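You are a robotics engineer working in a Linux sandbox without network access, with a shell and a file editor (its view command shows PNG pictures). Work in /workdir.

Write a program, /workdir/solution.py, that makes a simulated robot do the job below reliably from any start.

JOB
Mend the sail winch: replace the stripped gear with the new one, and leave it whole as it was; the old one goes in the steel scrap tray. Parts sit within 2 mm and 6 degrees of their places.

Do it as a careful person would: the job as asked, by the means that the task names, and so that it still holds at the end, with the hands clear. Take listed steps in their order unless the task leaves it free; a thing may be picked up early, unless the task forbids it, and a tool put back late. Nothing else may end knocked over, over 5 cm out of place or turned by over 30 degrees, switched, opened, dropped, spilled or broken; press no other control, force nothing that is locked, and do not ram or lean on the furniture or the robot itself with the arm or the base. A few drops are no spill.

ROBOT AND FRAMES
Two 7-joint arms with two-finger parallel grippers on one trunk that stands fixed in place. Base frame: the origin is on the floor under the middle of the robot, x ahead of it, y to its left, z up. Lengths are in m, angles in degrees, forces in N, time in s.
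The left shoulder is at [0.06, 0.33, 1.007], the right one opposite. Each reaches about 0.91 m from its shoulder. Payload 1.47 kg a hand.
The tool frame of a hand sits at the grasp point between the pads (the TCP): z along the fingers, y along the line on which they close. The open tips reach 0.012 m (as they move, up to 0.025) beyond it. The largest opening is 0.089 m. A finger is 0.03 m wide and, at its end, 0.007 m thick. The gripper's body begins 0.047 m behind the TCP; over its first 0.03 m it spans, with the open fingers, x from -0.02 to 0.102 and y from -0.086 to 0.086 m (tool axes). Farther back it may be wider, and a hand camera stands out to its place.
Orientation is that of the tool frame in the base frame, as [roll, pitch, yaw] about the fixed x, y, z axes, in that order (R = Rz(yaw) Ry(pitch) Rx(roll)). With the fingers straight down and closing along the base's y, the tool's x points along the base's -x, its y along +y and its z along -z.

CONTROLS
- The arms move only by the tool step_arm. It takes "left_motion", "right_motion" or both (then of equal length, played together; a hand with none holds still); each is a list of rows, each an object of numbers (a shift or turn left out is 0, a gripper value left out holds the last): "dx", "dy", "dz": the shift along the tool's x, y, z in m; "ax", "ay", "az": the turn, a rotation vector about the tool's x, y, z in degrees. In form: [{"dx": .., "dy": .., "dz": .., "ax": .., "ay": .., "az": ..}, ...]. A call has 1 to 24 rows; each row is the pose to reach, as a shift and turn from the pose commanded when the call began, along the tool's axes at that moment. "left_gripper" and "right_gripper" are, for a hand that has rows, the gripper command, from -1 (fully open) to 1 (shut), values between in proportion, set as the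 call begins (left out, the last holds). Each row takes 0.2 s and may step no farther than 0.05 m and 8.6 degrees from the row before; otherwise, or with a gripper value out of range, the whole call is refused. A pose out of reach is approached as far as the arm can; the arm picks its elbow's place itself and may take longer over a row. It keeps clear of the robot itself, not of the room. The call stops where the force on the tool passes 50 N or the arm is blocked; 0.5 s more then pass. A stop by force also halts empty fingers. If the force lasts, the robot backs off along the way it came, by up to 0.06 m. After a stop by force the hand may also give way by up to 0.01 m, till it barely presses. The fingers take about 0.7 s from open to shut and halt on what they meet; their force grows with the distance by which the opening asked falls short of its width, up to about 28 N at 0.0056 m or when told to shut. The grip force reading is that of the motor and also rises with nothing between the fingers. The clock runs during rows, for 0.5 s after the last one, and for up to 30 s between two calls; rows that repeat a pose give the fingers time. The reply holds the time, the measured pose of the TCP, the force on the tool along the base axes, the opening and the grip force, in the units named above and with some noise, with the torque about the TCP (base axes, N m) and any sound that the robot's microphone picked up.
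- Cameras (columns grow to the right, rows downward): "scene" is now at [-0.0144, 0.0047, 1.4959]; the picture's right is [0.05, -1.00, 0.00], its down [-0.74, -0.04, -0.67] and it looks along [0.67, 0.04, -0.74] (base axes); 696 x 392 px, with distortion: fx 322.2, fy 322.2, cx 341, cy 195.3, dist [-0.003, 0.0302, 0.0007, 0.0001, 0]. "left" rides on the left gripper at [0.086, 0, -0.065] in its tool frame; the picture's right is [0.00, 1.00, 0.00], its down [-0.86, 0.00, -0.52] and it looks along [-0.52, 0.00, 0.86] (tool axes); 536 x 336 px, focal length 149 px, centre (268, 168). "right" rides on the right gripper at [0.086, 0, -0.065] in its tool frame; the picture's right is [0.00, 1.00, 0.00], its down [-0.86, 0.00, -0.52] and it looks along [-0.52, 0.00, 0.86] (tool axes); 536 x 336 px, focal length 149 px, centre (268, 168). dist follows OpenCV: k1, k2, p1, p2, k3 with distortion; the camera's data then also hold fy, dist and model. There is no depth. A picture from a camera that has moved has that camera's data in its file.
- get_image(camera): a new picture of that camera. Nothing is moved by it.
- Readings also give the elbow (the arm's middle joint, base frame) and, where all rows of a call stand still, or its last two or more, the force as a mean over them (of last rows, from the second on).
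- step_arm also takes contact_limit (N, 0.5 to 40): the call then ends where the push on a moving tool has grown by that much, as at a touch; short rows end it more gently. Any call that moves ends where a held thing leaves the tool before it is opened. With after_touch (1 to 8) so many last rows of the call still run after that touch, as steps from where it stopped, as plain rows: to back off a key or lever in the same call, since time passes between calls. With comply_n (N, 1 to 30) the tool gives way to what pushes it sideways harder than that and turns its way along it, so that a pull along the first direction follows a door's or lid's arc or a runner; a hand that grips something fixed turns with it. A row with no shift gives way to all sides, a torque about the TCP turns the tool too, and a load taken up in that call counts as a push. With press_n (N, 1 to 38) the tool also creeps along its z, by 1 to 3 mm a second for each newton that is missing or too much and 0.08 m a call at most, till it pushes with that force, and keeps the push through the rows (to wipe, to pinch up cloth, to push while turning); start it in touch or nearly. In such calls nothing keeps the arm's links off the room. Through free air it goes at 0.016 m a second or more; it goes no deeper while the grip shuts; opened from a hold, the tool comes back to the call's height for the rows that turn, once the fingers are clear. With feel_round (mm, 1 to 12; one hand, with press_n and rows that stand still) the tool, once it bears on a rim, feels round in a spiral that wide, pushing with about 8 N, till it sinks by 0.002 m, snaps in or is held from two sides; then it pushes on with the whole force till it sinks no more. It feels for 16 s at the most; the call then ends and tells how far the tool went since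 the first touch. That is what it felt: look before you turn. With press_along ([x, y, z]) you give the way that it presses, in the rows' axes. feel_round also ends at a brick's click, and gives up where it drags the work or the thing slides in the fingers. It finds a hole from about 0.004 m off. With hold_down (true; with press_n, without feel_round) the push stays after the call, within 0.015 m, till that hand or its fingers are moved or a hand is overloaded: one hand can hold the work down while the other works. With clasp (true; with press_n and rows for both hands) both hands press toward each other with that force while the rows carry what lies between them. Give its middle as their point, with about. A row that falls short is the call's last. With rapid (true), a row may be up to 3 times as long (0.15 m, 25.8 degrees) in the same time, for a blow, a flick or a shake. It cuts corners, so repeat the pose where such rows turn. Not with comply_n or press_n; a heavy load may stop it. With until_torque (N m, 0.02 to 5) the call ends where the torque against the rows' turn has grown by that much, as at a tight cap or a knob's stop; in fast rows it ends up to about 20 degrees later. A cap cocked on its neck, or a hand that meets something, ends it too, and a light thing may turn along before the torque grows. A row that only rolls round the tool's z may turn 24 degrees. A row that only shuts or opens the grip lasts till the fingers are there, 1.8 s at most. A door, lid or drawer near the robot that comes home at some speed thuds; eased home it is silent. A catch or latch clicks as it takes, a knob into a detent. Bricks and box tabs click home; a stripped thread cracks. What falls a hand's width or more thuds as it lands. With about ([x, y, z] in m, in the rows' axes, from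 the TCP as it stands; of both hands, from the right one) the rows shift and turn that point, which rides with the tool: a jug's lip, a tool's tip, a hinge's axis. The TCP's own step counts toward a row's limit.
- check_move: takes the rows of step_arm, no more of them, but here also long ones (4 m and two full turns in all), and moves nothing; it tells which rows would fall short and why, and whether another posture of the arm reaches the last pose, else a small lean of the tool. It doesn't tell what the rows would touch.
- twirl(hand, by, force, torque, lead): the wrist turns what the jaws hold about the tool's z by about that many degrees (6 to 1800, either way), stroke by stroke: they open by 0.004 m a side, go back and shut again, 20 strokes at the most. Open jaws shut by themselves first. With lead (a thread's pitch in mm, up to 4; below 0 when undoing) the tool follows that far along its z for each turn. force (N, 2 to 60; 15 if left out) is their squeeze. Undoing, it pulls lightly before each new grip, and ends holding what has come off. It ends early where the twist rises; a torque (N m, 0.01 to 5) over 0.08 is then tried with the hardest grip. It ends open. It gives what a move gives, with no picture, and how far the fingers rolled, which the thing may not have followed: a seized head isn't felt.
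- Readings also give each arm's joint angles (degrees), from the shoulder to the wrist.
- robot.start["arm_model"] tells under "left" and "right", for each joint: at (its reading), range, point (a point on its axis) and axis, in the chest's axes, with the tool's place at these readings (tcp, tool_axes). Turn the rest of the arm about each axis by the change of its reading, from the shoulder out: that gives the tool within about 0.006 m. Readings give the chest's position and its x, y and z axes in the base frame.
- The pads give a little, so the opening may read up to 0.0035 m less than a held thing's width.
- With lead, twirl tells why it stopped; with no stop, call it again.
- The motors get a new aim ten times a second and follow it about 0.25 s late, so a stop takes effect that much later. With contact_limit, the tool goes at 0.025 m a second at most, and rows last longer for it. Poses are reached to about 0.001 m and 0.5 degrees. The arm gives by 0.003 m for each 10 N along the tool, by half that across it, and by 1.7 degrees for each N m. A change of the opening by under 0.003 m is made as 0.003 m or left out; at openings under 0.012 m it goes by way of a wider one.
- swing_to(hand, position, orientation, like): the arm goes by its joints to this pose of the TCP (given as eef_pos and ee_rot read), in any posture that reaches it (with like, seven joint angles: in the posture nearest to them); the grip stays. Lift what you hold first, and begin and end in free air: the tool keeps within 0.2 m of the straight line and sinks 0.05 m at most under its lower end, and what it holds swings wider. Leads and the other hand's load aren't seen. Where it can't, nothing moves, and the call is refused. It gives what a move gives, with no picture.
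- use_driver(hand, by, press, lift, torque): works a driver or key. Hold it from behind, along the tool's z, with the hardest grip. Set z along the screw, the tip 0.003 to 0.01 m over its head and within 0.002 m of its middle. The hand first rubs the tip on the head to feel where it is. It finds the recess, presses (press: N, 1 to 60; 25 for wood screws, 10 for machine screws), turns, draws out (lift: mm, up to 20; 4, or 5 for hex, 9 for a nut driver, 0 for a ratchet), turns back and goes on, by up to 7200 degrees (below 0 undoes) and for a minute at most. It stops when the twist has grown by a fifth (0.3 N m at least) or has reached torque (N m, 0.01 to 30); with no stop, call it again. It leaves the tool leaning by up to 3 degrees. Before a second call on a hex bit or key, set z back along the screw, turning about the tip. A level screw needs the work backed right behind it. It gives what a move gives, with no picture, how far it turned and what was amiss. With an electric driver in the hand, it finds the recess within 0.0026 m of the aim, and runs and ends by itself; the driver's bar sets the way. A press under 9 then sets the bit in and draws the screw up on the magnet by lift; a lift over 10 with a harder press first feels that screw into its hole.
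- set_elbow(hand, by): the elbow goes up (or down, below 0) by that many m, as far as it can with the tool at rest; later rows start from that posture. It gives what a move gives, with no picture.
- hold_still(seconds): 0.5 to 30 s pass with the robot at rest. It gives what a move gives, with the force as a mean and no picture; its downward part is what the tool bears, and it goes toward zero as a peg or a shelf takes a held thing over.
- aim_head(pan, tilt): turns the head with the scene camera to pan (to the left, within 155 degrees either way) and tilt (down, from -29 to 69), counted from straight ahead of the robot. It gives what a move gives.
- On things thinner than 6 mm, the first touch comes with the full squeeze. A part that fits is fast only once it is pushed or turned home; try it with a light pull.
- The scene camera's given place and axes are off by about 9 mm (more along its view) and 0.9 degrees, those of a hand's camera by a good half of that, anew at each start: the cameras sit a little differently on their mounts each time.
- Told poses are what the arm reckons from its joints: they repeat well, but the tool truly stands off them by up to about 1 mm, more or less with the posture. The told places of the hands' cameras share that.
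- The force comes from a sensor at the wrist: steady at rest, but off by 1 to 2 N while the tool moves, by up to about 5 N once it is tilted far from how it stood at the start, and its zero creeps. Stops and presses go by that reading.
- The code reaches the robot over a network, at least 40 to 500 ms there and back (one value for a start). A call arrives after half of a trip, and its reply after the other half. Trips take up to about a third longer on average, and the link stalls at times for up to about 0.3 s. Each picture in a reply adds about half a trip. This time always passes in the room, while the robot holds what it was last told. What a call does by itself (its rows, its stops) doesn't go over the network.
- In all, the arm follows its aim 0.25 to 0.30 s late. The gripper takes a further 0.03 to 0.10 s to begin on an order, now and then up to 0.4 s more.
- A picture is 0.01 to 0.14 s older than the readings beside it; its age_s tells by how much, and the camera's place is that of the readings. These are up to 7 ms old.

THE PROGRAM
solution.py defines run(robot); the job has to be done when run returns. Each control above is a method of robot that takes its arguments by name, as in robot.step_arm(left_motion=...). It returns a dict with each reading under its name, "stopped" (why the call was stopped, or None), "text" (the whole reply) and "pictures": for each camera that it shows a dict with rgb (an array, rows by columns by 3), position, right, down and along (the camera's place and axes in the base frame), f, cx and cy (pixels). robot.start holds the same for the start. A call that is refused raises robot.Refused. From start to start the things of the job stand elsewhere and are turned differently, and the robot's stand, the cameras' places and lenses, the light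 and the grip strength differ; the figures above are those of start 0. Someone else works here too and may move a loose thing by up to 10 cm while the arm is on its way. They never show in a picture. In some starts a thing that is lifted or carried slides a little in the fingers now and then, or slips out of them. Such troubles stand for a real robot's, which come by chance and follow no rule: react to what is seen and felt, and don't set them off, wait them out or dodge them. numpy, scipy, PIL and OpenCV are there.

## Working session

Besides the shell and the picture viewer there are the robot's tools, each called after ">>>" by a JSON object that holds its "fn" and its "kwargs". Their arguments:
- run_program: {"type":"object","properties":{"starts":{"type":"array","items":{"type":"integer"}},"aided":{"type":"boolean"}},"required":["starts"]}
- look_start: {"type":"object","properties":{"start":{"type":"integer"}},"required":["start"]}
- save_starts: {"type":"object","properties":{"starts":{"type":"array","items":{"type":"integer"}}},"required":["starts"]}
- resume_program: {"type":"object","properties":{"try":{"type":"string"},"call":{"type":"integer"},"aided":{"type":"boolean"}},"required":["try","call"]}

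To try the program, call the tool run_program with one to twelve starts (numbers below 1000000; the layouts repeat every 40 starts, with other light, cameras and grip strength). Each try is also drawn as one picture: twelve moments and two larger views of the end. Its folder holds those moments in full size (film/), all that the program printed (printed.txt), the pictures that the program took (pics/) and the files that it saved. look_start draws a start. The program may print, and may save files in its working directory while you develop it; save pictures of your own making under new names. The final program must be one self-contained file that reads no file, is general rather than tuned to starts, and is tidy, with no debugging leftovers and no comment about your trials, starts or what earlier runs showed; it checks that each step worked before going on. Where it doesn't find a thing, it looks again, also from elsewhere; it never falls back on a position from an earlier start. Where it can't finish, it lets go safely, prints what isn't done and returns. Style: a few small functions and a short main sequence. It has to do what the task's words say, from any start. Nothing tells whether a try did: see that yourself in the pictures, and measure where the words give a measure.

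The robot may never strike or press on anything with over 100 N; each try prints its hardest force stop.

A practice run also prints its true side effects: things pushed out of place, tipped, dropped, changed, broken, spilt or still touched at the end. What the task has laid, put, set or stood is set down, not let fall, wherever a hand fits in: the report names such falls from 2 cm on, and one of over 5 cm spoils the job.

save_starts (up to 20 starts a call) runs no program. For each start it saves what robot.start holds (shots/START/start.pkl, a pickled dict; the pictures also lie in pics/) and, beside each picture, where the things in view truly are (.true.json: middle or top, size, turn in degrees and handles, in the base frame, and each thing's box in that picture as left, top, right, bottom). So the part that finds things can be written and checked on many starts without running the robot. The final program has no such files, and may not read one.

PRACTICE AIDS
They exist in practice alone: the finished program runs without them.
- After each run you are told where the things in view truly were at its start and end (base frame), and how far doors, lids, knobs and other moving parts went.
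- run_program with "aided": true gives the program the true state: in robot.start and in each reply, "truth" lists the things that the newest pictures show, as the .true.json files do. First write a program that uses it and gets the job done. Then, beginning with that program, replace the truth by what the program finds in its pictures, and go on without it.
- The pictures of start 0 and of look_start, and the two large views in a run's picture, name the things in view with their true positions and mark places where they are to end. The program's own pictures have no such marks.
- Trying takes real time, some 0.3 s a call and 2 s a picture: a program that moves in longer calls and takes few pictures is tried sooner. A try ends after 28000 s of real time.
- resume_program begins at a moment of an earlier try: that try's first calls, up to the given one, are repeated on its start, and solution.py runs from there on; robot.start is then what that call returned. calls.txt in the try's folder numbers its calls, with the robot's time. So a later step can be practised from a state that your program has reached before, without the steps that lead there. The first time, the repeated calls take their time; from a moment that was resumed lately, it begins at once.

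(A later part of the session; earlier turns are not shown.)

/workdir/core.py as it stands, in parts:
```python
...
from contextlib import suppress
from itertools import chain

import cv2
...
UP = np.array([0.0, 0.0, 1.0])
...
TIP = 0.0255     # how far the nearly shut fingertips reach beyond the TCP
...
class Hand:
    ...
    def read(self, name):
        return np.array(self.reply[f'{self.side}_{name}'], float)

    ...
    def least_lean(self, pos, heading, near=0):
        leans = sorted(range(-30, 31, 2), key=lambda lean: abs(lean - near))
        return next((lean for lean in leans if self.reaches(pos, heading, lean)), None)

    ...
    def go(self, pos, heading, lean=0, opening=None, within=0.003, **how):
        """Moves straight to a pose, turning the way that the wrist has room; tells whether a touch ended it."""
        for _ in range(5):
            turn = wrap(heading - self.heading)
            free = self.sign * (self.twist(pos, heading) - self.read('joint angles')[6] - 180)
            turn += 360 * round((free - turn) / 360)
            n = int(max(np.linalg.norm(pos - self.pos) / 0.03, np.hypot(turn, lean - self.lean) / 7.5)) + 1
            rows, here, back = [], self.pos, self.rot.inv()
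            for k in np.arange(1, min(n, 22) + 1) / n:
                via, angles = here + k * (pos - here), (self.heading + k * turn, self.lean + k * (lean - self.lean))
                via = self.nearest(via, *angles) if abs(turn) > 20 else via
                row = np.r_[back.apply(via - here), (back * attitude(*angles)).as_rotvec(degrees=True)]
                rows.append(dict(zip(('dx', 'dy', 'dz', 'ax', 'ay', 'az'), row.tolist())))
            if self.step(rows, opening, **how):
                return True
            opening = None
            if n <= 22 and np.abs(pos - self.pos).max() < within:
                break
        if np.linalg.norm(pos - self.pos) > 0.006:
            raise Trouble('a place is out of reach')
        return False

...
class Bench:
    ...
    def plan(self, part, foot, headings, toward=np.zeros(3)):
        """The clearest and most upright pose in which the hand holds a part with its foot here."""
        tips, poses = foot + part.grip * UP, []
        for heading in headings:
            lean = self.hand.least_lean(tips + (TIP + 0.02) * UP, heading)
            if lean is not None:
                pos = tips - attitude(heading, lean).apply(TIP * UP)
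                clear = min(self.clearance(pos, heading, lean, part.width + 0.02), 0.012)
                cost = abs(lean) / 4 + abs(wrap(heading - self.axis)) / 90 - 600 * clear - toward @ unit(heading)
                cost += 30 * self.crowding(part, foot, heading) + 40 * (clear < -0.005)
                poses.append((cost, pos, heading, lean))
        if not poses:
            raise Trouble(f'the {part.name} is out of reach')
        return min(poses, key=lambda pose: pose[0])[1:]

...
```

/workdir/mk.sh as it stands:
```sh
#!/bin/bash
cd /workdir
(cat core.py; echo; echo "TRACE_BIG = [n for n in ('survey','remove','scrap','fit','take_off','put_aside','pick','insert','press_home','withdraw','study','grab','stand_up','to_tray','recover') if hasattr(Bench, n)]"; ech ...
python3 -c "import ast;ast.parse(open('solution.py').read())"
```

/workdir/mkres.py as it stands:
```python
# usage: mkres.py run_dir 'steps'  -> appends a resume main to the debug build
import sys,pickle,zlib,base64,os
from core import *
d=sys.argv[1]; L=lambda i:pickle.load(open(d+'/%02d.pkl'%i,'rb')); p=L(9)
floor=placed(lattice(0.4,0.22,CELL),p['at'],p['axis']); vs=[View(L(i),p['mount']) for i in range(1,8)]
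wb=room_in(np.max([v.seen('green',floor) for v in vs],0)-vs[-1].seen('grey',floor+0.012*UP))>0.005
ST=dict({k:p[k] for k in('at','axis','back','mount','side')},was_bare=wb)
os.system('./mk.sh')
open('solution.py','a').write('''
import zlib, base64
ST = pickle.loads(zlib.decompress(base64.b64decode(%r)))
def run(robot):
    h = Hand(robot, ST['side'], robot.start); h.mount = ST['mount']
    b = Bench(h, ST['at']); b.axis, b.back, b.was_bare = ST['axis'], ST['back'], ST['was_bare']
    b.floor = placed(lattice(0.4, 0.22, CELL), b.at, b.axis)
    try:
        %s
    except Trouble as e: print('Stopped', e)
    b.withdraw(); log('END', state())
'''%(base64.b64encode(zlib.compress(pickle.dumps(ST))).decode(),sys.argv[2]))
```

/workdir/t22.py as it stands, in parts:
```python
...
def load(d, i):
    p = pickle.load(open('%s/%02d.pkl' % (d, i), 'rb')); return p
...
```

View /tmp/a.png

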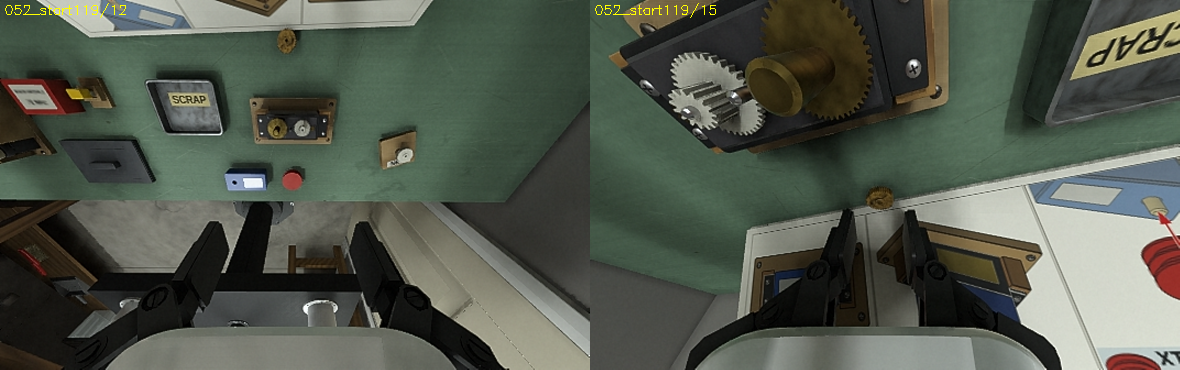

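```bash
cd /workdir && python3 - <<'EOF'
s=open('core.py').read()
def rep(a,b):
    global s
    assert s.count(a)==1,(s.count(a),a)
    s=s.replace(a,b)
rep("from itertools import chain\n","from itertools import chain, product\n")
rep("""        for heading in headings:
            lean = self.hand.least_lean(tips + (TIP + 0.02) * UP, heading)
""","""        for heading, slant in product(headings, (0, -30, 30)):
            lean = self.hand.least_lean(tips + (TIP + 0.02) * UP, heading, slant)
""")
rep("+ 40 * (clear < -0.005)\n","+ 40 * (clear < -0.005) + abs(slant) / 3\n")
open('core.py','w').write(s)
EOF
awk 'length>120' core.py; python3 mkres.py runs/052_start119 'b.scrap(True); b.fit(NEW); b.fit(COVER); b.fit(DRUM); b.scrap(False)'
```

```text
(no output)
```

>>> {"fn": "resume_program", "kwargs": {"try": "052_start119", "call": 90, "aided": true}}

```text
start 119: the program ran to its end; ended at 541 s after 193 calls; force stops 0; side effects: none; picture: runs/053_start119/film.png
truly, at the start (base frame, m): new gear middle [0.658, -0.415, 0.767], turned -71.0 degrees; gear cover middle [0.705, -0.23, 0.798], turned -90.0 degrees; winch drum middle [0.705, -0.209, 0.818], turned -90.0 degrees; steel scrap tray top [0.725, -0.07, 0.744], turned -90.0 degrees; battery hatch middle [0.632, 0.109, 0.751], turned -90.0 degrees
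truly, at the end (base frame, m): new gear middle [0.705, -0.227, 0.796], turned -73.0 degrees; gear cover middle [0.705, -0.23, 0.798], turned -90.0 degrees; winch drum middle [0.705, -0.209, 0.818], turned -91.0 degrees; stripped gear middle [0.722, -0.072, 0.752], turned -49.0 degrees; steel scrap tray top [0.725, -0.07, 0.744], turned -90.0 degrees; steel scrap tray middle [0.725, -0.07, 0.75], turned -90.0 degrees; peg block middle [0.658, -0.415, 0.755], turned -71.0 degrees; leaflet middle [0.913, -0.17, 0.873], turned -88.0 degrees; crystal holder middle [0.745, 0.067, 0.761], turned -90.0 degrees; crystal block middle [0.745, 0.067, 0.748], turned -90.0 degrees; battery hatch middle [0.632, 0.109, 0.751], turned -90.0 degrees; radio module middle [0.74, 0.135, 0.754], turned -90.0 degrees
```

```bash
cd /workdir && d=$(ls -d runs/* | tail -1); echo $d; sed -n '1,/> fit/p' $d/log.txt | tr -s ' ' | cut -c1-160 | grep -vE '^ look|feel_top|take_off|err|< find' | head -40
```

```text
runs/053_start119
> scrap (True)
 < tray ([ 0.7251 -0.0683 0.7441], False) 
 > pick (stripped gear)
 < plan ([ 0.7939 -0.2224 0.765 ], 179.8645, -30) 
 < plan ([ 0.7919 -0.2224 0.765 ], 179.8645, -30) 
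 < plan ([ 0.7919 -0.2224 0.765 ], 179.8645, -30) 
 < plan ([ 0.7919 -0.2224 0.765 ], 179.8645, -30) 
 . {'contact_limit': 4} touch t=196 p=[ 8.5 -86.9 35.4] h=90.1 l=-29.8 w=0.0363 F=[ 0.3 0.1 -0.1] e=[-0.22 1.14]
 < grip False t=202 p=[ 8.2 -87. 37.5] h=90.0 l=-30.4 w=0.0366 F=[0.3 0.2 0.1] e=[-0.22 1.14]
 ! seize Mishap('the stripped gear is not gripped') t=202 p=[ 8.2 -87. 37.5] h=90.0 l=-30.4 w=0.0366 F=[0.3 0.2 0.1] e=[-0.22 1.14]
 ! pick Mishap('the stripped gear is not gripped') t=202 p=[ 8.2 -87. 37.5] h=90.0 l=-30.4 w=0.0366 F=[0.3 0.2 0.1] e=[-0.22 1.14]
 < tray ([ 0.7251 -0.0683 0.7441], False) 
 > pick (stripped gear)
 < plan ([ 0.7939 -0.2204 0.765 ], 179.8645, -30) 
 < plan ([ 0.7939 -0.2224 0.765 ], 179.8645, -30) 
 < plan ([ 0.7939 -0.2224 0.765 ], 179.8645, -30) 
 < plan ([ 0.7939 -0.2224 0.765 ], 179.8645, -30) 
 . {'contact_limit': 4} touch t=231 p=[ 8.2 -89.6 35.2] h=89.9 l=-29.7 w=0.0366 F=[ 0.2 -0.3 0.2] e=[-0.23 1.14]
 < grip False t=237 p=[ 8.4 -89.4 37.4] h=89.9 l=-30.3 w=0.0366 F=[ 0.3 -0.2 0.3] e=[-0.23 1.14]
 ! seize Mishap('the stripped gear is not gripped') t=237 p=[ 8.4 -89.4 37.4] h=89.9 l=-30.3 w=0.0366 F=[ 0.3 -0.2 0.3] e=[-0.23 1.14]
 ! pick Mishap('the stripped gear is not gripped') t=237 p=[ 8.4 -89.4 37.4] h=89.9 l=-30.3 w=0.0366 F=[ 0.3 -0.2 0.3] e=[-0.23 1.14]
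 < tray ([ 0.7251 -0.0683 0.7441], False) 
 > pick (stripped gear)
 < plan ([ 0.7939 -0.2284 0.765 ], 179.8645, -30) 
 < plan ([ 0.7939 -0.2284 0.765 ], 179.8645, -30) 
 < plan ([ 0.7959 -0.2304 0.765 ], 179.8645, -30) 
 < plan ([ 0.7939 -0.2284 0.765 ], 179.8645, -30) 
 . {'contact_limit': 4} touch t=267 p=[ 1.6 -90.1 35.1] h=90.2 l=-29.7 w=0.0363 F=[-0.1 -0.1 0.2] e=[-0.23 1.14]
 < grip False t=272 p=[ 1.4 -89.9 36.8] h=89.6 l=-30.4 w=0.0366 F=[ 0.1 -0.1 0.2] e=[-0.23 1.14]
 ! seize Mishap('the stripped gear is not gripped') t=272 p=[ 1.4 -89.9 36.8] h=89.6 l=-30.4 w=0.0366 F=[ 0.1 -0.1 0.2] e=[-0.23 1.14]
 ! pick Mishap('the stripped gear is not gripped') t=272 p=[ 1.4 -89.9 36.8] h=89.6 l=-30.4 w=0.0366 F=[ 0.1 -0.1 0.2] e=[-0.23 1.14]
 < tray ([ 0.7251 -0.0683 0.7441], False) 
 > pick (stripped gear)
 < plan ([ 0.7959 -0.2404 0.765 ], 179.8645, -30) 
 < plan ([ 0.7959 -0.2404 0.765 ], 179.8645, -30) 
 < plan ([ 0.7959 -0.2404 0.765 ], 179.8645, -30) 
 < plan ([ 0.7959 -0.2404 0.765 ], 179.8645, -30) 
 . {'contact_limit': 4} touch t=303 p=[ -9.4 -92.3 28.8] h=90.0 l=-30.1 w=0.0366 F=[ 0.3 -0.2 0.2] e=[-0.24 1.14]
 < grip True t=308 p=[ -9.7 -91.7 30.8] h=90.0 l=-30.1 w=0.0166 F=[0.1 0.1 0.1] e=[-0.24 1.14]
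 < seize False t=310 p=[ -9.5 -92. 55.7] h=89.9 l=-30.0 w=0.0166 F=[0.2 0.1 0. ] e=[-0.24 1.15]
```

```bash
cd /workdir && python3 - <<'EOF'
s=open('core.py').read()
a="""        for _ in range(5):
            tray, done"""
assert s.count(a)==1
open('core.py','w').write(s.replace(a,a.replace('5','8')))
EOF
cp core.py core_v9.py; cp core.py solution.py; awk 'length>120' solution.py; grep -cE 'truth|pickle|INJECT|open\(' solution.py; python3 -m pyflakes solution.py 2>&1 | head; diff core_v6.py solution.py | grep -c '^[<>]'; md5sum solution.py
```

```text
0
python3.13: No module named pyflakes
88
8baef61441b98614ea172be1da541bfb  solution.py
```

>>> {"fn": "run_program", "kwargs": {"starts": [236,237,238,239,240,241,242,243,244,245,246,247]}}

```text
start 236: the program ran to its end; ended at 312 s after 214 calls; force stops 0; side effects: none; picture: runs/054_start236/film.png
truly, at the start (base frame, m): new gear middle [0.627, -0.266, 0.767], turned -101.0 degrees; gear cover middle [0.655, -0.08, 0.798], turned -90.0 degrees; winch drum middle [0.655, -0.059, 0.818], turned -90.0 degrees; steel scrap tray top [0.675, 0.08, 0.744], turned -90.0 degrees; battery hatch middle [0.582, 0.259, 0.751], turned -90.0 degrees; peg block middle [0.627, -0.266, 0.755], turned -101.0 degrees; steel scrap tray middle [0.675, 0.08, 0.75], turned -90.0 degrees
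truly, at the end (base frame, m): new gear middle [0.655, -0.077, 0.796], turned -102.0 degrees; gear cover middle [0.655, -0.08, 0.798], turned -90.0 degrees; winch drum middle [0.655, -0.059, 0.818], turned -84.0 degrees; stripped gear middle [0.675, 0.079, 0.751], turned -1.0 degrees; steel scrap tray top [0.675, 0.08, 0.744], turned -90.0 degrees; steel scrap tray middle [0.675, 0.08, 0.75], turned -90.0 degrees; peg block middle [0.627, -0.266, 0.755], turned -101.0 degrees; leaflet middle [0.888, -0.126, 0.873], turned -92.0 degrees; crystal holder middle [0.695, 0.217, 0.761], turned -90.0 degrees; crystal block middle [0.695, 0.217, 0.748], turned -90.0 degrees; battery hatch middle [0.582, 0.259, 0.751], turned -90.0 degrees; radio module middle [0.69, 0.285, 0.754], turned -90.0 degrees

start 237: the program ran to its end; ended at 364 s after 208 calls; force stops 0; side effects: none; picture: runs/054_start237/film.png
truly, at the start (base frame, m): new gear middle [0.664, -0.208, 0.767], turned -123.0 degrees; gear cover middle [0.705, -0.08, 0.798], turned -90.0 degrees; winch drum middle [0.705, -0.059, 0.818], turned -90.0 degrees; steel scrap tray top [0.725, 0.08, 0.744], turned -90.0 degrees; battery hatch middle [0.632, 0.259, 0.751], turned -90.0 degrees; steel scrap tray middle [0.725, 0.08, 0.75], turned -90.0 degrees; crystal holder middle [0.745, 0.217, 0.761], turned -90.0 degrees; crystal block middle [0.745, 0.217, 0.748], turned -90.0 degrees; radio module middle [0.74, 0.285, 0.754], turned -90.0 degrees
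truly, at the end (base frame, m): new gear middle [0.705, -0.077, 0.796], turned -143.0 degrees; gear cover middle [0.705, -0.08, 0.798], turned -90.0 degrees; winch drum middle [0.705, -0.059, 0.818], turned -82.0 degrees; stripped gear middle [0.726, 0.081, 0.751], turned 13.0 degrees; steel scrap tray top [0.725, 0.08, 0.744], turned -90.0 degrees; peg block middle [0.664, -0.208, 0.755], turned -123.0 degrees; steel scrap tray middle [0.725, 0.08, 0.75], turned -90.0 degrees; leaflet middle [0.931, -0.135, 0.873], turned -89.0 degrees; crystal holder middle [0.745, 0.217, 0.761], turned -90.0 degrees; crystal block middle [0.745, 0.217, 0.748], turned -90.0 degrees; battery hatch middle [0.632, 0.259, 0.751], turned -90.0 degrees; radio module middle [0.74, 0.285, 0.754], turned -90.0 degrees

start 238: the program ran to its end; ended at 299 s after 212 calls; force stops 0; side effects: none; picture: runs/054_start238/film.png
truly, at the start (base frame, m): new gear middle [0.627, -0.146, 0.767], turned -113.0 degrees; gear cover middle [0.655, -0.03, 0.798], turned -90.0 degrees; winch drum middle [0.655, -0.009, 0.818], turned -90.0 degrees; steel scrap tray top [0.633, 0.082, 0.744], turned -172.0 degrees; peg block middle [0.627, -0.146, 0.755], turned -113.0 degrees; battery hatch middle [0.582, 0.309, 0.751], turned -90.0 degrees; steel scrap tray middle [0.633, 0.082, 0.75], turned -172.0 degrees
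truly, at the end (base frame, m): new gear middle [0.655, -0.027, 0.796], turned -112.0 degrees; gear cover middle [0.655, -0.03, 0.798], turned -90.0 degrees; winch drum middle [0.655, -0.009, 0.818], turned -103.0 degrees; stripped gear middle [0.635, 0.082, 0.751], turned -30.0 degrees; steel scrap tray top [0.633, 0.082, 0.744], turned -172.0 degrees; steel scrap tray middle [0.633, 0.082, 0.75], turned -172.0 degrees; peg block middle [0.627, -0.146, 0.755], turned -113.0 degrees; leaflet middle [0.889, 0.052, 0.873], turned -90.0 degrees; crystal holder middle [0.695, 0.267, 0.761], turned -90.0 degrees; crystal block middle [0.695, 0.267, 0.748], turned -90.0 degrees; battery hatch middle [0.582, 0.309, 0.751], turned -90.0 degrees; radio module middle [0.69, 0.335, 0.754], turned -90.0 degrees

start 239: the program ran to its end; ended at 318 s after 213 calls; force stops 0; side effects: none; picture: runs/054_start239/film.png
truly, at the start (base frame, m): new gear middle [0.658, -0.415, 0.767], turned -71.0 degrees; gear cover middle [0.705, -0.23, 0.798], turned -90.0 degrees; winch drum middle [0.705, -0.209, 0.818], turned -90.0 degrees; steel scrap tray top [0.725, -0.07, 0.744], turned -90.0 degrees; peg block middle [0.658, -0.415, 0.755], turned -71.0 degrees; battery hatch middle [0.632, 0.109, 0.751], turned -90.0 degrees
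truly, at the end (base frame, m): new gear middle [0.705, -0.227, 0.796], turned -73.0 degrees; gear cover middle [0.705, -0.23, 0.798], turned -90.0 degrees; winch drum middle [0.705, -0.209, 0.818], turned -95.0 degrees; stripped gear middle [0.726, -0.071, 0.751], turned -45.0 degrees; steel scrap tray top [0.725, -0.07, 0.744], turned -90.0 degrees; steel scrap tray middle [0.725, -0.07, 0.75], turned -90.0 degrees; leaflet middle [0.912, -0.171, 0.873], turned -88.0 degrees; peg block middle [0.658, -0.415, 0.755], turned -71.0 degrees; crystal holder middle [0.745, 0.067, 0.761], turned -90.0 degrees; crystal block middle [0.745, 0.067, 0.748], turned -90.0 degrees; battery hatch middle [0.632, 0.109, 0.751], turned -90.0 degrees; radio module middle [0.74, 0.135, 0.754], turned -90.0 degrees

start 240: the program ran to its end; ended at 286 s after 208 calls; force stops 0; side effects: none; picture: runs/054_start240/film.png
truly, at the start (base frame, m): new gear middle [0.68, -0.199, 0.767], turned -56.0 degrees; gear cover middle [0.655, -0.03, 0.798], turned -90.0 degrees; winch drum middle [0.655, -0.009, 0.818], turned -90.0 degrees; steel scrap tray top [0.675, 0.13, 0.744], turned -90.0 degrees; battery hatch middle [0.582, 0.309, 0.751], turned -90.0 degrees; steel scrap tray middle [0.675, 0.13, 0.75], turned -90.0 degrees; crystal holder middle [0.695, 0.267, 0.761], turned -90.0 degrees; crystal block middle [0.695, 0.267, 0.748], turned -90.0 degrees; radio module middle [0.69, 0.335, 0.754], turned -90.0 degrees; peg block middle [0.68, -0.199, 0.755], turned -56.0 degrees
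truly, at the end (base frame, m): new gear middle [0.655, -0.027, 0.796], turned -56.0 degrees; gear cover middle [0.655, -0.03, 0.798], turned -90.0 degrees; winch drum middle [0.655, -0.009, 0.818], turned -89.0 degrees; stripped gear middle [0.677, 0.132, 0.751], turned 30.0 degrees; steel scrap tray top [0.675, 0.13, 0.744], turned -90.0 degrees; steel scrap tray middle [0.675, 0.13, 0.75], turned -90.0 degrees; peg block middle [0.68, -0.199, 0.755], turned -56.0 degrees; leaflet middle [0.868, -0.011, 0.873], turned -96.0 degrees; crystal holder middle [0.695, 0.267, 0.761], turned -90.0 degrees; crystal block middle [0.695, 0.267, 0.748], turned -90.0 degrees; battery hatch middle [0.582, 0.309, 0.751], turned -90.0 degrees; radio module middle [0.69, 0.335, 0.754], turned -90.0 degrees

start 241: the program ran to its end; ended at 346 s after 209 calls; force stops 0; side effects: none; picture: runs/054_start241/film.png
truly, at the start (base frame, m): new gear middle [0.667, -0.246, 0.767], turned -59.0 degrees; gear cover middle [0.705, -0.08, 0.798], turned -90.0 degrees; winch drum middle [0.705, -0.059, 0.818], turned -90.0 degrees; steel scrap tray top [0.725, 0.08, 0.744], turned -90.0 degrees; peg block middle [0.667, -0.246, 0.755], turned -59.0 degrees
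truly, at the end (base frame, m): new gear middle [0.705, -0.077, 0.796], turned -58.0 degrees; gear cover middle [0.705, -0.08, 0.798], turned -90.0 degrees; winch drum middle [0.705, -0.059, 0.818], turned -91.0 degrees; stripped gear middle [0.727, 0.082, 0.751], turned 15.0 degrees; steel scrap tray top [0.725, 0.08, 0.744], turned -90.0 degrees; leaflet middle [0.893, -0.146, 0.873], turned -93.0 degrees; peg block middle [0.668, -0.245, 0.755], turned -59.0 degrees; steel scrap tray middle [0.725, 0.08, 0.75], turned -90.0 degrees; crystal holder middle [0.745, 0.217, 0.761], turned -90.0 degrees; crystal block middle [0.745, 0.217, 0.748], turned -90.0 degrees; battery hatch middle [0.632, 0.259, 0.751], turned -90.0 degrees; radio module middle [0.74, 0.285, 0.754], turned -90.0 degrees

start 242: the program ran to its end; ended at 321 s after 215 calls; force stops 0; side effects: none; picture: runs/054_start242/film.png
truly, at the start (base frame, m): new gear middle [0.595, -0.223, 0.767], turned -84.0 degrees; gear cover middle [0.655, -0.03, 0.798], turned -90.0 degrees; winch drum middle [0.655, -0.009, 0.818], turned -90.0 degrees; steel scrap tray top [0.57, -0.113, 0.744], turned -139.0 degrees; steel scrap tray middle [0.57, -0.113, 0.75], turned -139.0 degrees
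truly, at the end (base frame, m): new gear middle [0.655, -0.027, 0.796], turned -85.0 degrees; gear cover middle [0.655, -0.03, 0.798], turned -90.0 degrees; winch drum middle [0.655, -0.009, 0.818], turned -90.0 degrees; stripped gear middle [0.571, -0.112, 0.751], turned -105.0 degrees; steel scrap tray top [0.57, -0.113, 0.744], turned -139.0 degrees; steel scrap tray middle [0.57, -0.113, 0.75], turned -139.0 degrees; peg block middle [0.595, -0.223, 0.755], turned -84.0 degrees; leaflet middle [0.886, -0.069, 0.873], turned -94.0 degrees; crystal holder middle [0.695, 0.267, 0.761], turned -90.0 degrees; crystal block middle [0.695, 0.267, 0.748], turned -90.0 degrees; battery hatch middle [0.582, 0.309, 0.751], turned -90.0 degrees; radio module middle [0.69, 0.335, 0.754], turned -90.0 degrees

start 243: the program ran to its end; ended at 488 s after 329 calls; force stops 0; side effects: none; picture: runs/054_start243/film.png
truly, at the start (base frame, m): new gear middle [0.623, -0.24, 0.767], turned -115.0 degrees; gear cover middle [0.655, -0.08, 0.798], turned -90.0 degrees; winch drum middle [0.655, -0.059, 0.818], turned -90.0 degrees; steel scrap tray top [0.675, 0.08, 0.744], turned -90.0 degrees; peg block middle [0.623, -0.24, 0.755], turned -115.0 degrees; battery hatch middle [0.582, 0.259, 0.751], turned -90.0 degrees; steel scrap tray middle [0.675, 0.08, 0.75], turned -90.0 degrees; crystal holder middle [0.695, 0.217, 0.761], turned -90.0 degrees; crystal block middle [0.695, 0.217, 0.748], turned -90.0 degrees; radio module middle [0.69, 0.285, 0.754], turned -90.0 degrees
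truly, at the end (base frame, m): new gear middle [0.655, -0.077, 0.796], turned -113.0 degrees; gear cover middle [0.655, -0.08, 0.798], turned -90.0 degrees; winch drum middle [0.655, -0.059, 0.818], turned -89.0 degrees; stripped gear middle [0.682, 0.082, 0.751], turned 3.0 degrees; steel scrap tray top [0.683, 0.082, 0.744], turned -85.0 degrees; peg block middle [0.624, -0.24, 0.755], turned -115.0 degrees; leaflet middle [0.857, -0.093, 0.873], turned -90.0 degrees; steel scrap tray middle [0.683, 0.082, 0.75], turned -85.0 degrees; crystal holder middle [0.695, 0.217, 0.761], turned -90.0 degrees; crystal block middle [0.695, 0.217, 0.748], turned -90.0 degrees; battery hatch middle [0.582, 0.259, 0.751], turned -90.0 degrees; radio module middle [0.69, 0.285, 0.754], turned -90.0 degrees

start 244: the program ran to its end; ended at 297 s after 216 calls; force stops 0; side effects: none; picture: runs/054_start244/film.png
truly, at the start (base frame, m): new gear middle [0.621, -0.248, 0.767], turned -64.0 degrees; gear cover middle [0.705, -0.13, 0.798], turned -90.0 degrees; winch drum middle [0.705, -0.109, 0.818], turned -90.0 degrees; steel scrap tray top [0.617, -0.077, 0.744], turned 4.0 degrees; battery hatch middle [0.632, 0.209, 0.751], turned -90.0 degrees; steel scrap tray middle [0.617, -0.077, 0.75], turned 4.0 degrees; crystal holder middle [0.745, 0.167, 0.761], turned -90.0 degrees; crystal block middle [0.745, 0.167, 0.748], turned -90.0 degrees; radio module middle [0.74, 0.235, 0.754], turned -90.0 degrees
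truly, at the end (base frame, m): new gear middle [0.705, -0.127, 0.796], turned -65.0 degrees; gear cover middle [0.705, -0.13, 0.798], turned -90.0 degrees; winch drum middle [0.705, -0.109, 0.818], turned -103.0 degrees; stripped gear middle [0.614, -0.077, 0.751], turned -179.0 degrees; steel scrap tray top [0.617, -0.077, 0.744], turned 4.0 degrees; steel scrap tray middle [0.617, -0.077, 0.75], turned 4.0 degrees; peg block middle [0.621, -0.248, 0.755], turned -64.0 degrees; leaflet middle [0.923, -0.091, 0.873], turned -88.0 degrees; crystal holder middle [0.745, 0.167, 0.761], turned -90.0 degrees; crystal block middle [0.745, 0.167, 0.748], turned -90.0 degrees; battery hatch middle [0.632, 0.209, 0.751], turned -90.0 degrees; radio module middle [0.74, 0.235, 0.754], turned -90.0 degrees

start 245: the program ran to its end; ended at 282 s after 211 calls; force stops 0; side effects: none; picture: runs/054_start245/film.png
truly, at the start (base frame, m): new gear middle [0.636, -0.343, 0.767], turned -102.0 degrees; gear cover middle [0.655, -0.18, 0.798], turned -90.0 degrees; winch drum middle [0.655, -0.159, 0.818], turned -90.0 degrees; steel scrap tray top [0.557, -0.183, 0.744], turned 112.0 degrees; steel scrap tray middle [0.557, -0.183, 0.75], turned 112.0 degrees; peg block middle [0.636, -0.343, 0.755], turned -102.0 degrees; battery hatch middle [0.582, 0.159, 0.751], turned -90.0 degrees; crystal holder middle [0.695, 0.117, 0.761], turned -90.0 degrees; crystal block middle [0.695, 0.117, 0.748], turned -90.0 degrees; radio module middle [0.69, 0.185, 0.754], turned -90.0 degrees
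truly, at the end (base frame, m): new gear middle [0.655, -0.177, 0.796], turned -104.0 degrees; gear cover middle [0.655, -0.18, 0.798], turned -90.0 degrees; winch drum middle [0.655, -0.159, 0.818], turned -90.0 degrees; stripped gear middle [0.558, -0.182, 0.751], turned -90.0 degrees; steel scrap tray top [0.557, -0.183, 0.744], turned 112.0 degrees; steel scrap tray middle [0.557, -0.183, 0.75], turned 112.0 degrees; leaflet middle [0.847, -0.131, 0.873], turned -95.0 degrees; peg block middle [0.637, -0.343, 0.755], turned -102.0 degrees; crystal holder middle [0.695, 0.117, 0.761], turned -90.0 degrees; crystal block middle [0.695, 0.117, 0.748], turned -90.0 degrees; battery hatch middle [0.582, 0.159, 0.751], turned -90.0 degrees; radio module middle [0.69, 0.185, 0.754], turned -90.0 degrees

start 246: the program ran to its end; ended at 341 s after 209 calls; force stops 0; side effects: none; picture: runs/054_start246/film.png
truly, at the start (base frame, m): new gear middle [0.653, -0.311, 0.767], turned -123.0 degrees; gear cover middle [0.705, -0.13, 0.798], turned -90.0 degrees; winch drum middle [0.705, -0.109, 0.818], turned -90.0 degrees; steel scrap tray top [0.725, 0.03, 0.744], turned -90.0 degrees; battery hatch middle [0.632, 0.209, 0.751], turned -90.0 degrees; peg block middle [0.653, -0.311, 0.755], turned -123.0 degrees; crystal holder middle [0.745, 0.167, 0.761], turned -90.0 degrees; steel scrap tray middle [0.725, 0.03, 0.75], turned -90.0 degrees; crystal block middle [0.745, 0.167, 0.748], turned -90.0 degrees; radio module middle [0.74, 0.235, 0.754], turned -90.0 degrees
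truly, at the end (base frame, m): new gear middle [0.705, -0.127, 0.796], turned -124.0 degrees; gear cover middle [0.705, -0.13, 0.798], turned -90.0 degrees; winch drum middle [0.705, -0.109, 0.818], turned -90.0 degrees; stripped gear middle [0.728, 0.032, 0.751], turned -2.0 degrees; steel scrap tray top [0.725, 0.03, 0.744], turned -90.0 degrees; leaflet middle [0.909, -0.125, 0.873], turned -85.0 degrees; steel scrap tray middle [0.725, 0.03, 0.75], turned -90.0 degrees; peg block middle [0.654, -0.312, 0.755], turned -123.0 degrees; crystal holder middle [0.745, 0.167, 0.761], turned -90.0 degrees; crystal block middle [0.745, 0.167, 0.748], turned -90.0 degrees; battery hatch middle [0.632, 0.209, 0.751], turned -90.0 degrees; radio module middle [0.74, 0.235, 0.754], turned -90.0 degrees

start 247: the program ran to its end; ended at 328 s after 205 calls; force stops 0; side effects: none; picture: runs/054_start247/film.png
truly, at the start (base frame, m): new gear middle [0.757, -0.251, 0.767], turned -129.0 degrees; gear cover middle [0.705, -0.13, 0.798], turned -90.0 degrees; winch drum middle [0.705, -0.109, 0.818], turned -90.0 degrees; steel scrap tray top [0.725, 0.03, 0.744], turned -90.0 degrees; battery hatch middle [0.632, 0.209, 0.751], turned -90.0 degrees
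truly, at the end (base frame, m): gear cover middle [0.705, -0.13, 0.798], turned -90.0 degrees; winch drum middle [0.705, -0.109, 0.818], turned -89.0 degrees; stripped gear middle [0.725, 0.032, 0.751], turned 0.0 degrees; steel scrap tray top [0.725, 0.03, 0.744], turned -90.0 degrees; peg block middle [0.756, -0.251, 0.755], turned -129.0 degrees; steel scrap tray middle [0.725, 0.03, 0.75], turned -90.0 degrees; leaflet middle [0.938, -0.192, 0.873], turned -93.0 degrees; crystal holder middle [0.745, 0.167, 0.761], turned -90.0 degrees; crystal block middle [0.745, 0.167, 0.748], turned -90.0 degrees; battery hatch middle [0.632, 0.209, 0.751], turned -90.0 degrees; radio module middle [0.74, 0.235, 0.754], turned -90.0 degrees
```

```bash
cd /workdir && python3 - <<'EOF'
import glob,json,cv2,numpy as np
def sheet(d,out,sel):
    fs=sorted(glob.glob(d+'/pics/*_right.png'))[8:]
    fs=[f for f in fs if sel(json.load(open(f[:-3]+'json')))]
    ims=[]
    for f in fs:
        im=cv2.imread(f)[30:220,110:430].copy(); cv2.putText(im,d[-3:]+':'+f.split('/')[-1][:3],(3,12),0,.45,(0,255,255),1); ims.append(im)
    return ims
ov=lambda j:j['position'][2]>1.0
A=sheet('runs/054_start243','',ov); B=sheet('runs/054_start247','',ov); print(len(A),len(B))
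ims=A+B[-4:]
while len(ims)%4: ims.append(ims[0]*0)
cv2.imwrite('/tmp/a.png',np.vstack([np.hstack(ims[i:i+4]) for i in range(0,len(ims),4)]))
EOF
```

```text
17 9
```

View /tmp/a.png

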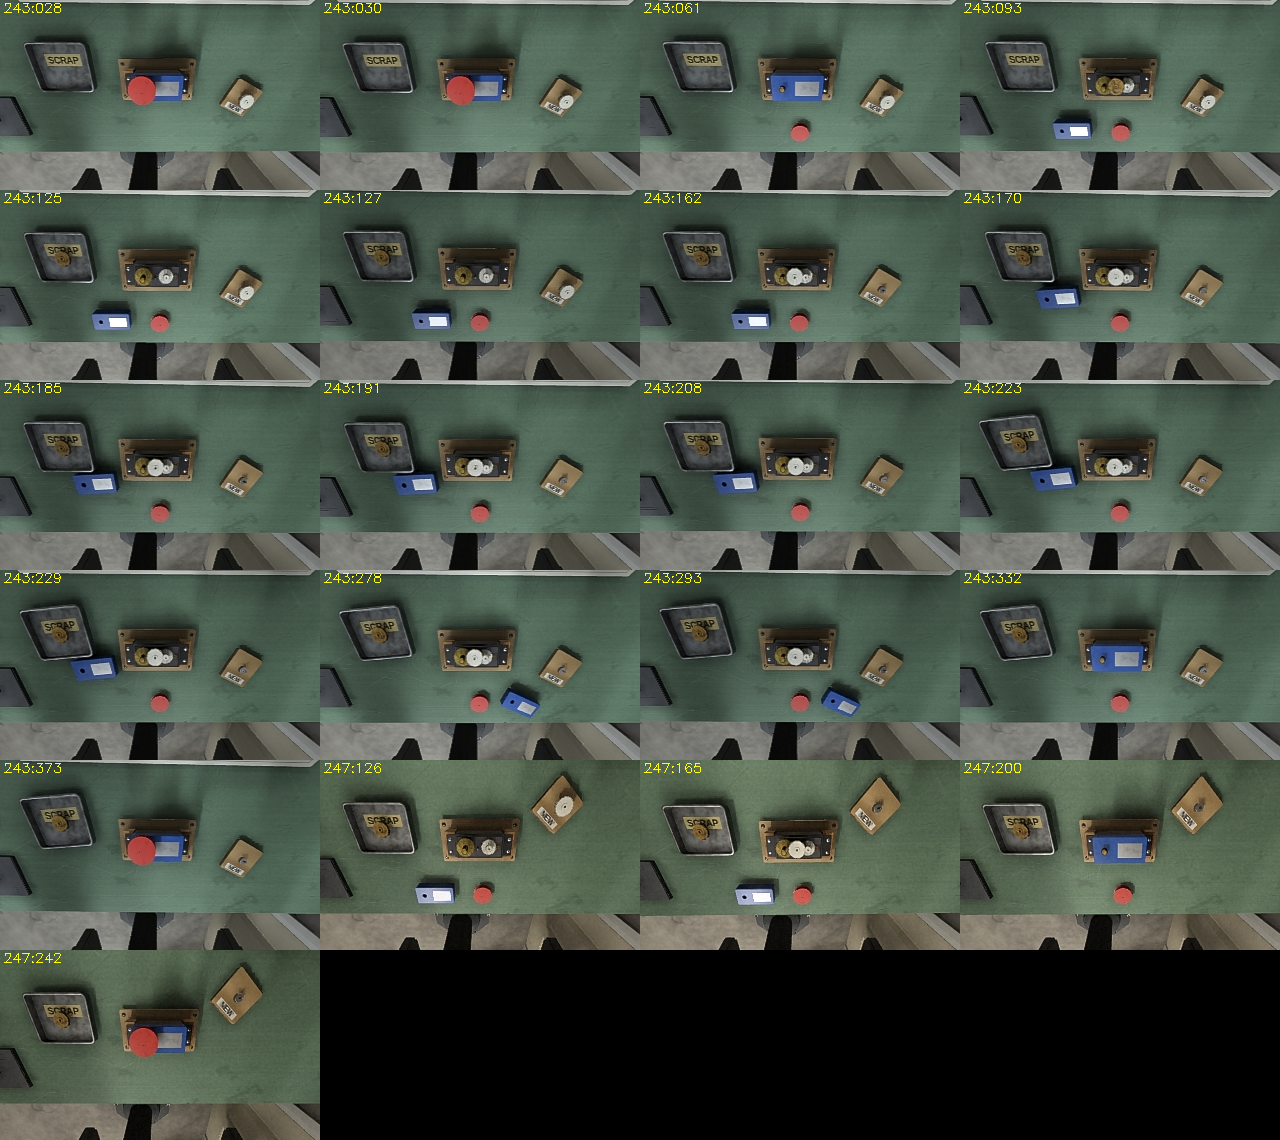

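```bash
cd /workdir && md5sum solution.py core_v9.py && python -m py_compile solution.py && wc -l solution.py && grep -nE "open\(|pickle|truth|imwrite|np\.load|\.save\(" solution.py; echo "grep rc: $?"
```

```text
8baef61441b98614ea172be1da541bfb  solution.py
8baef61441b98614ea172be1da541bfb  core_v9.py
888 solution.py
grep rc: 1
```

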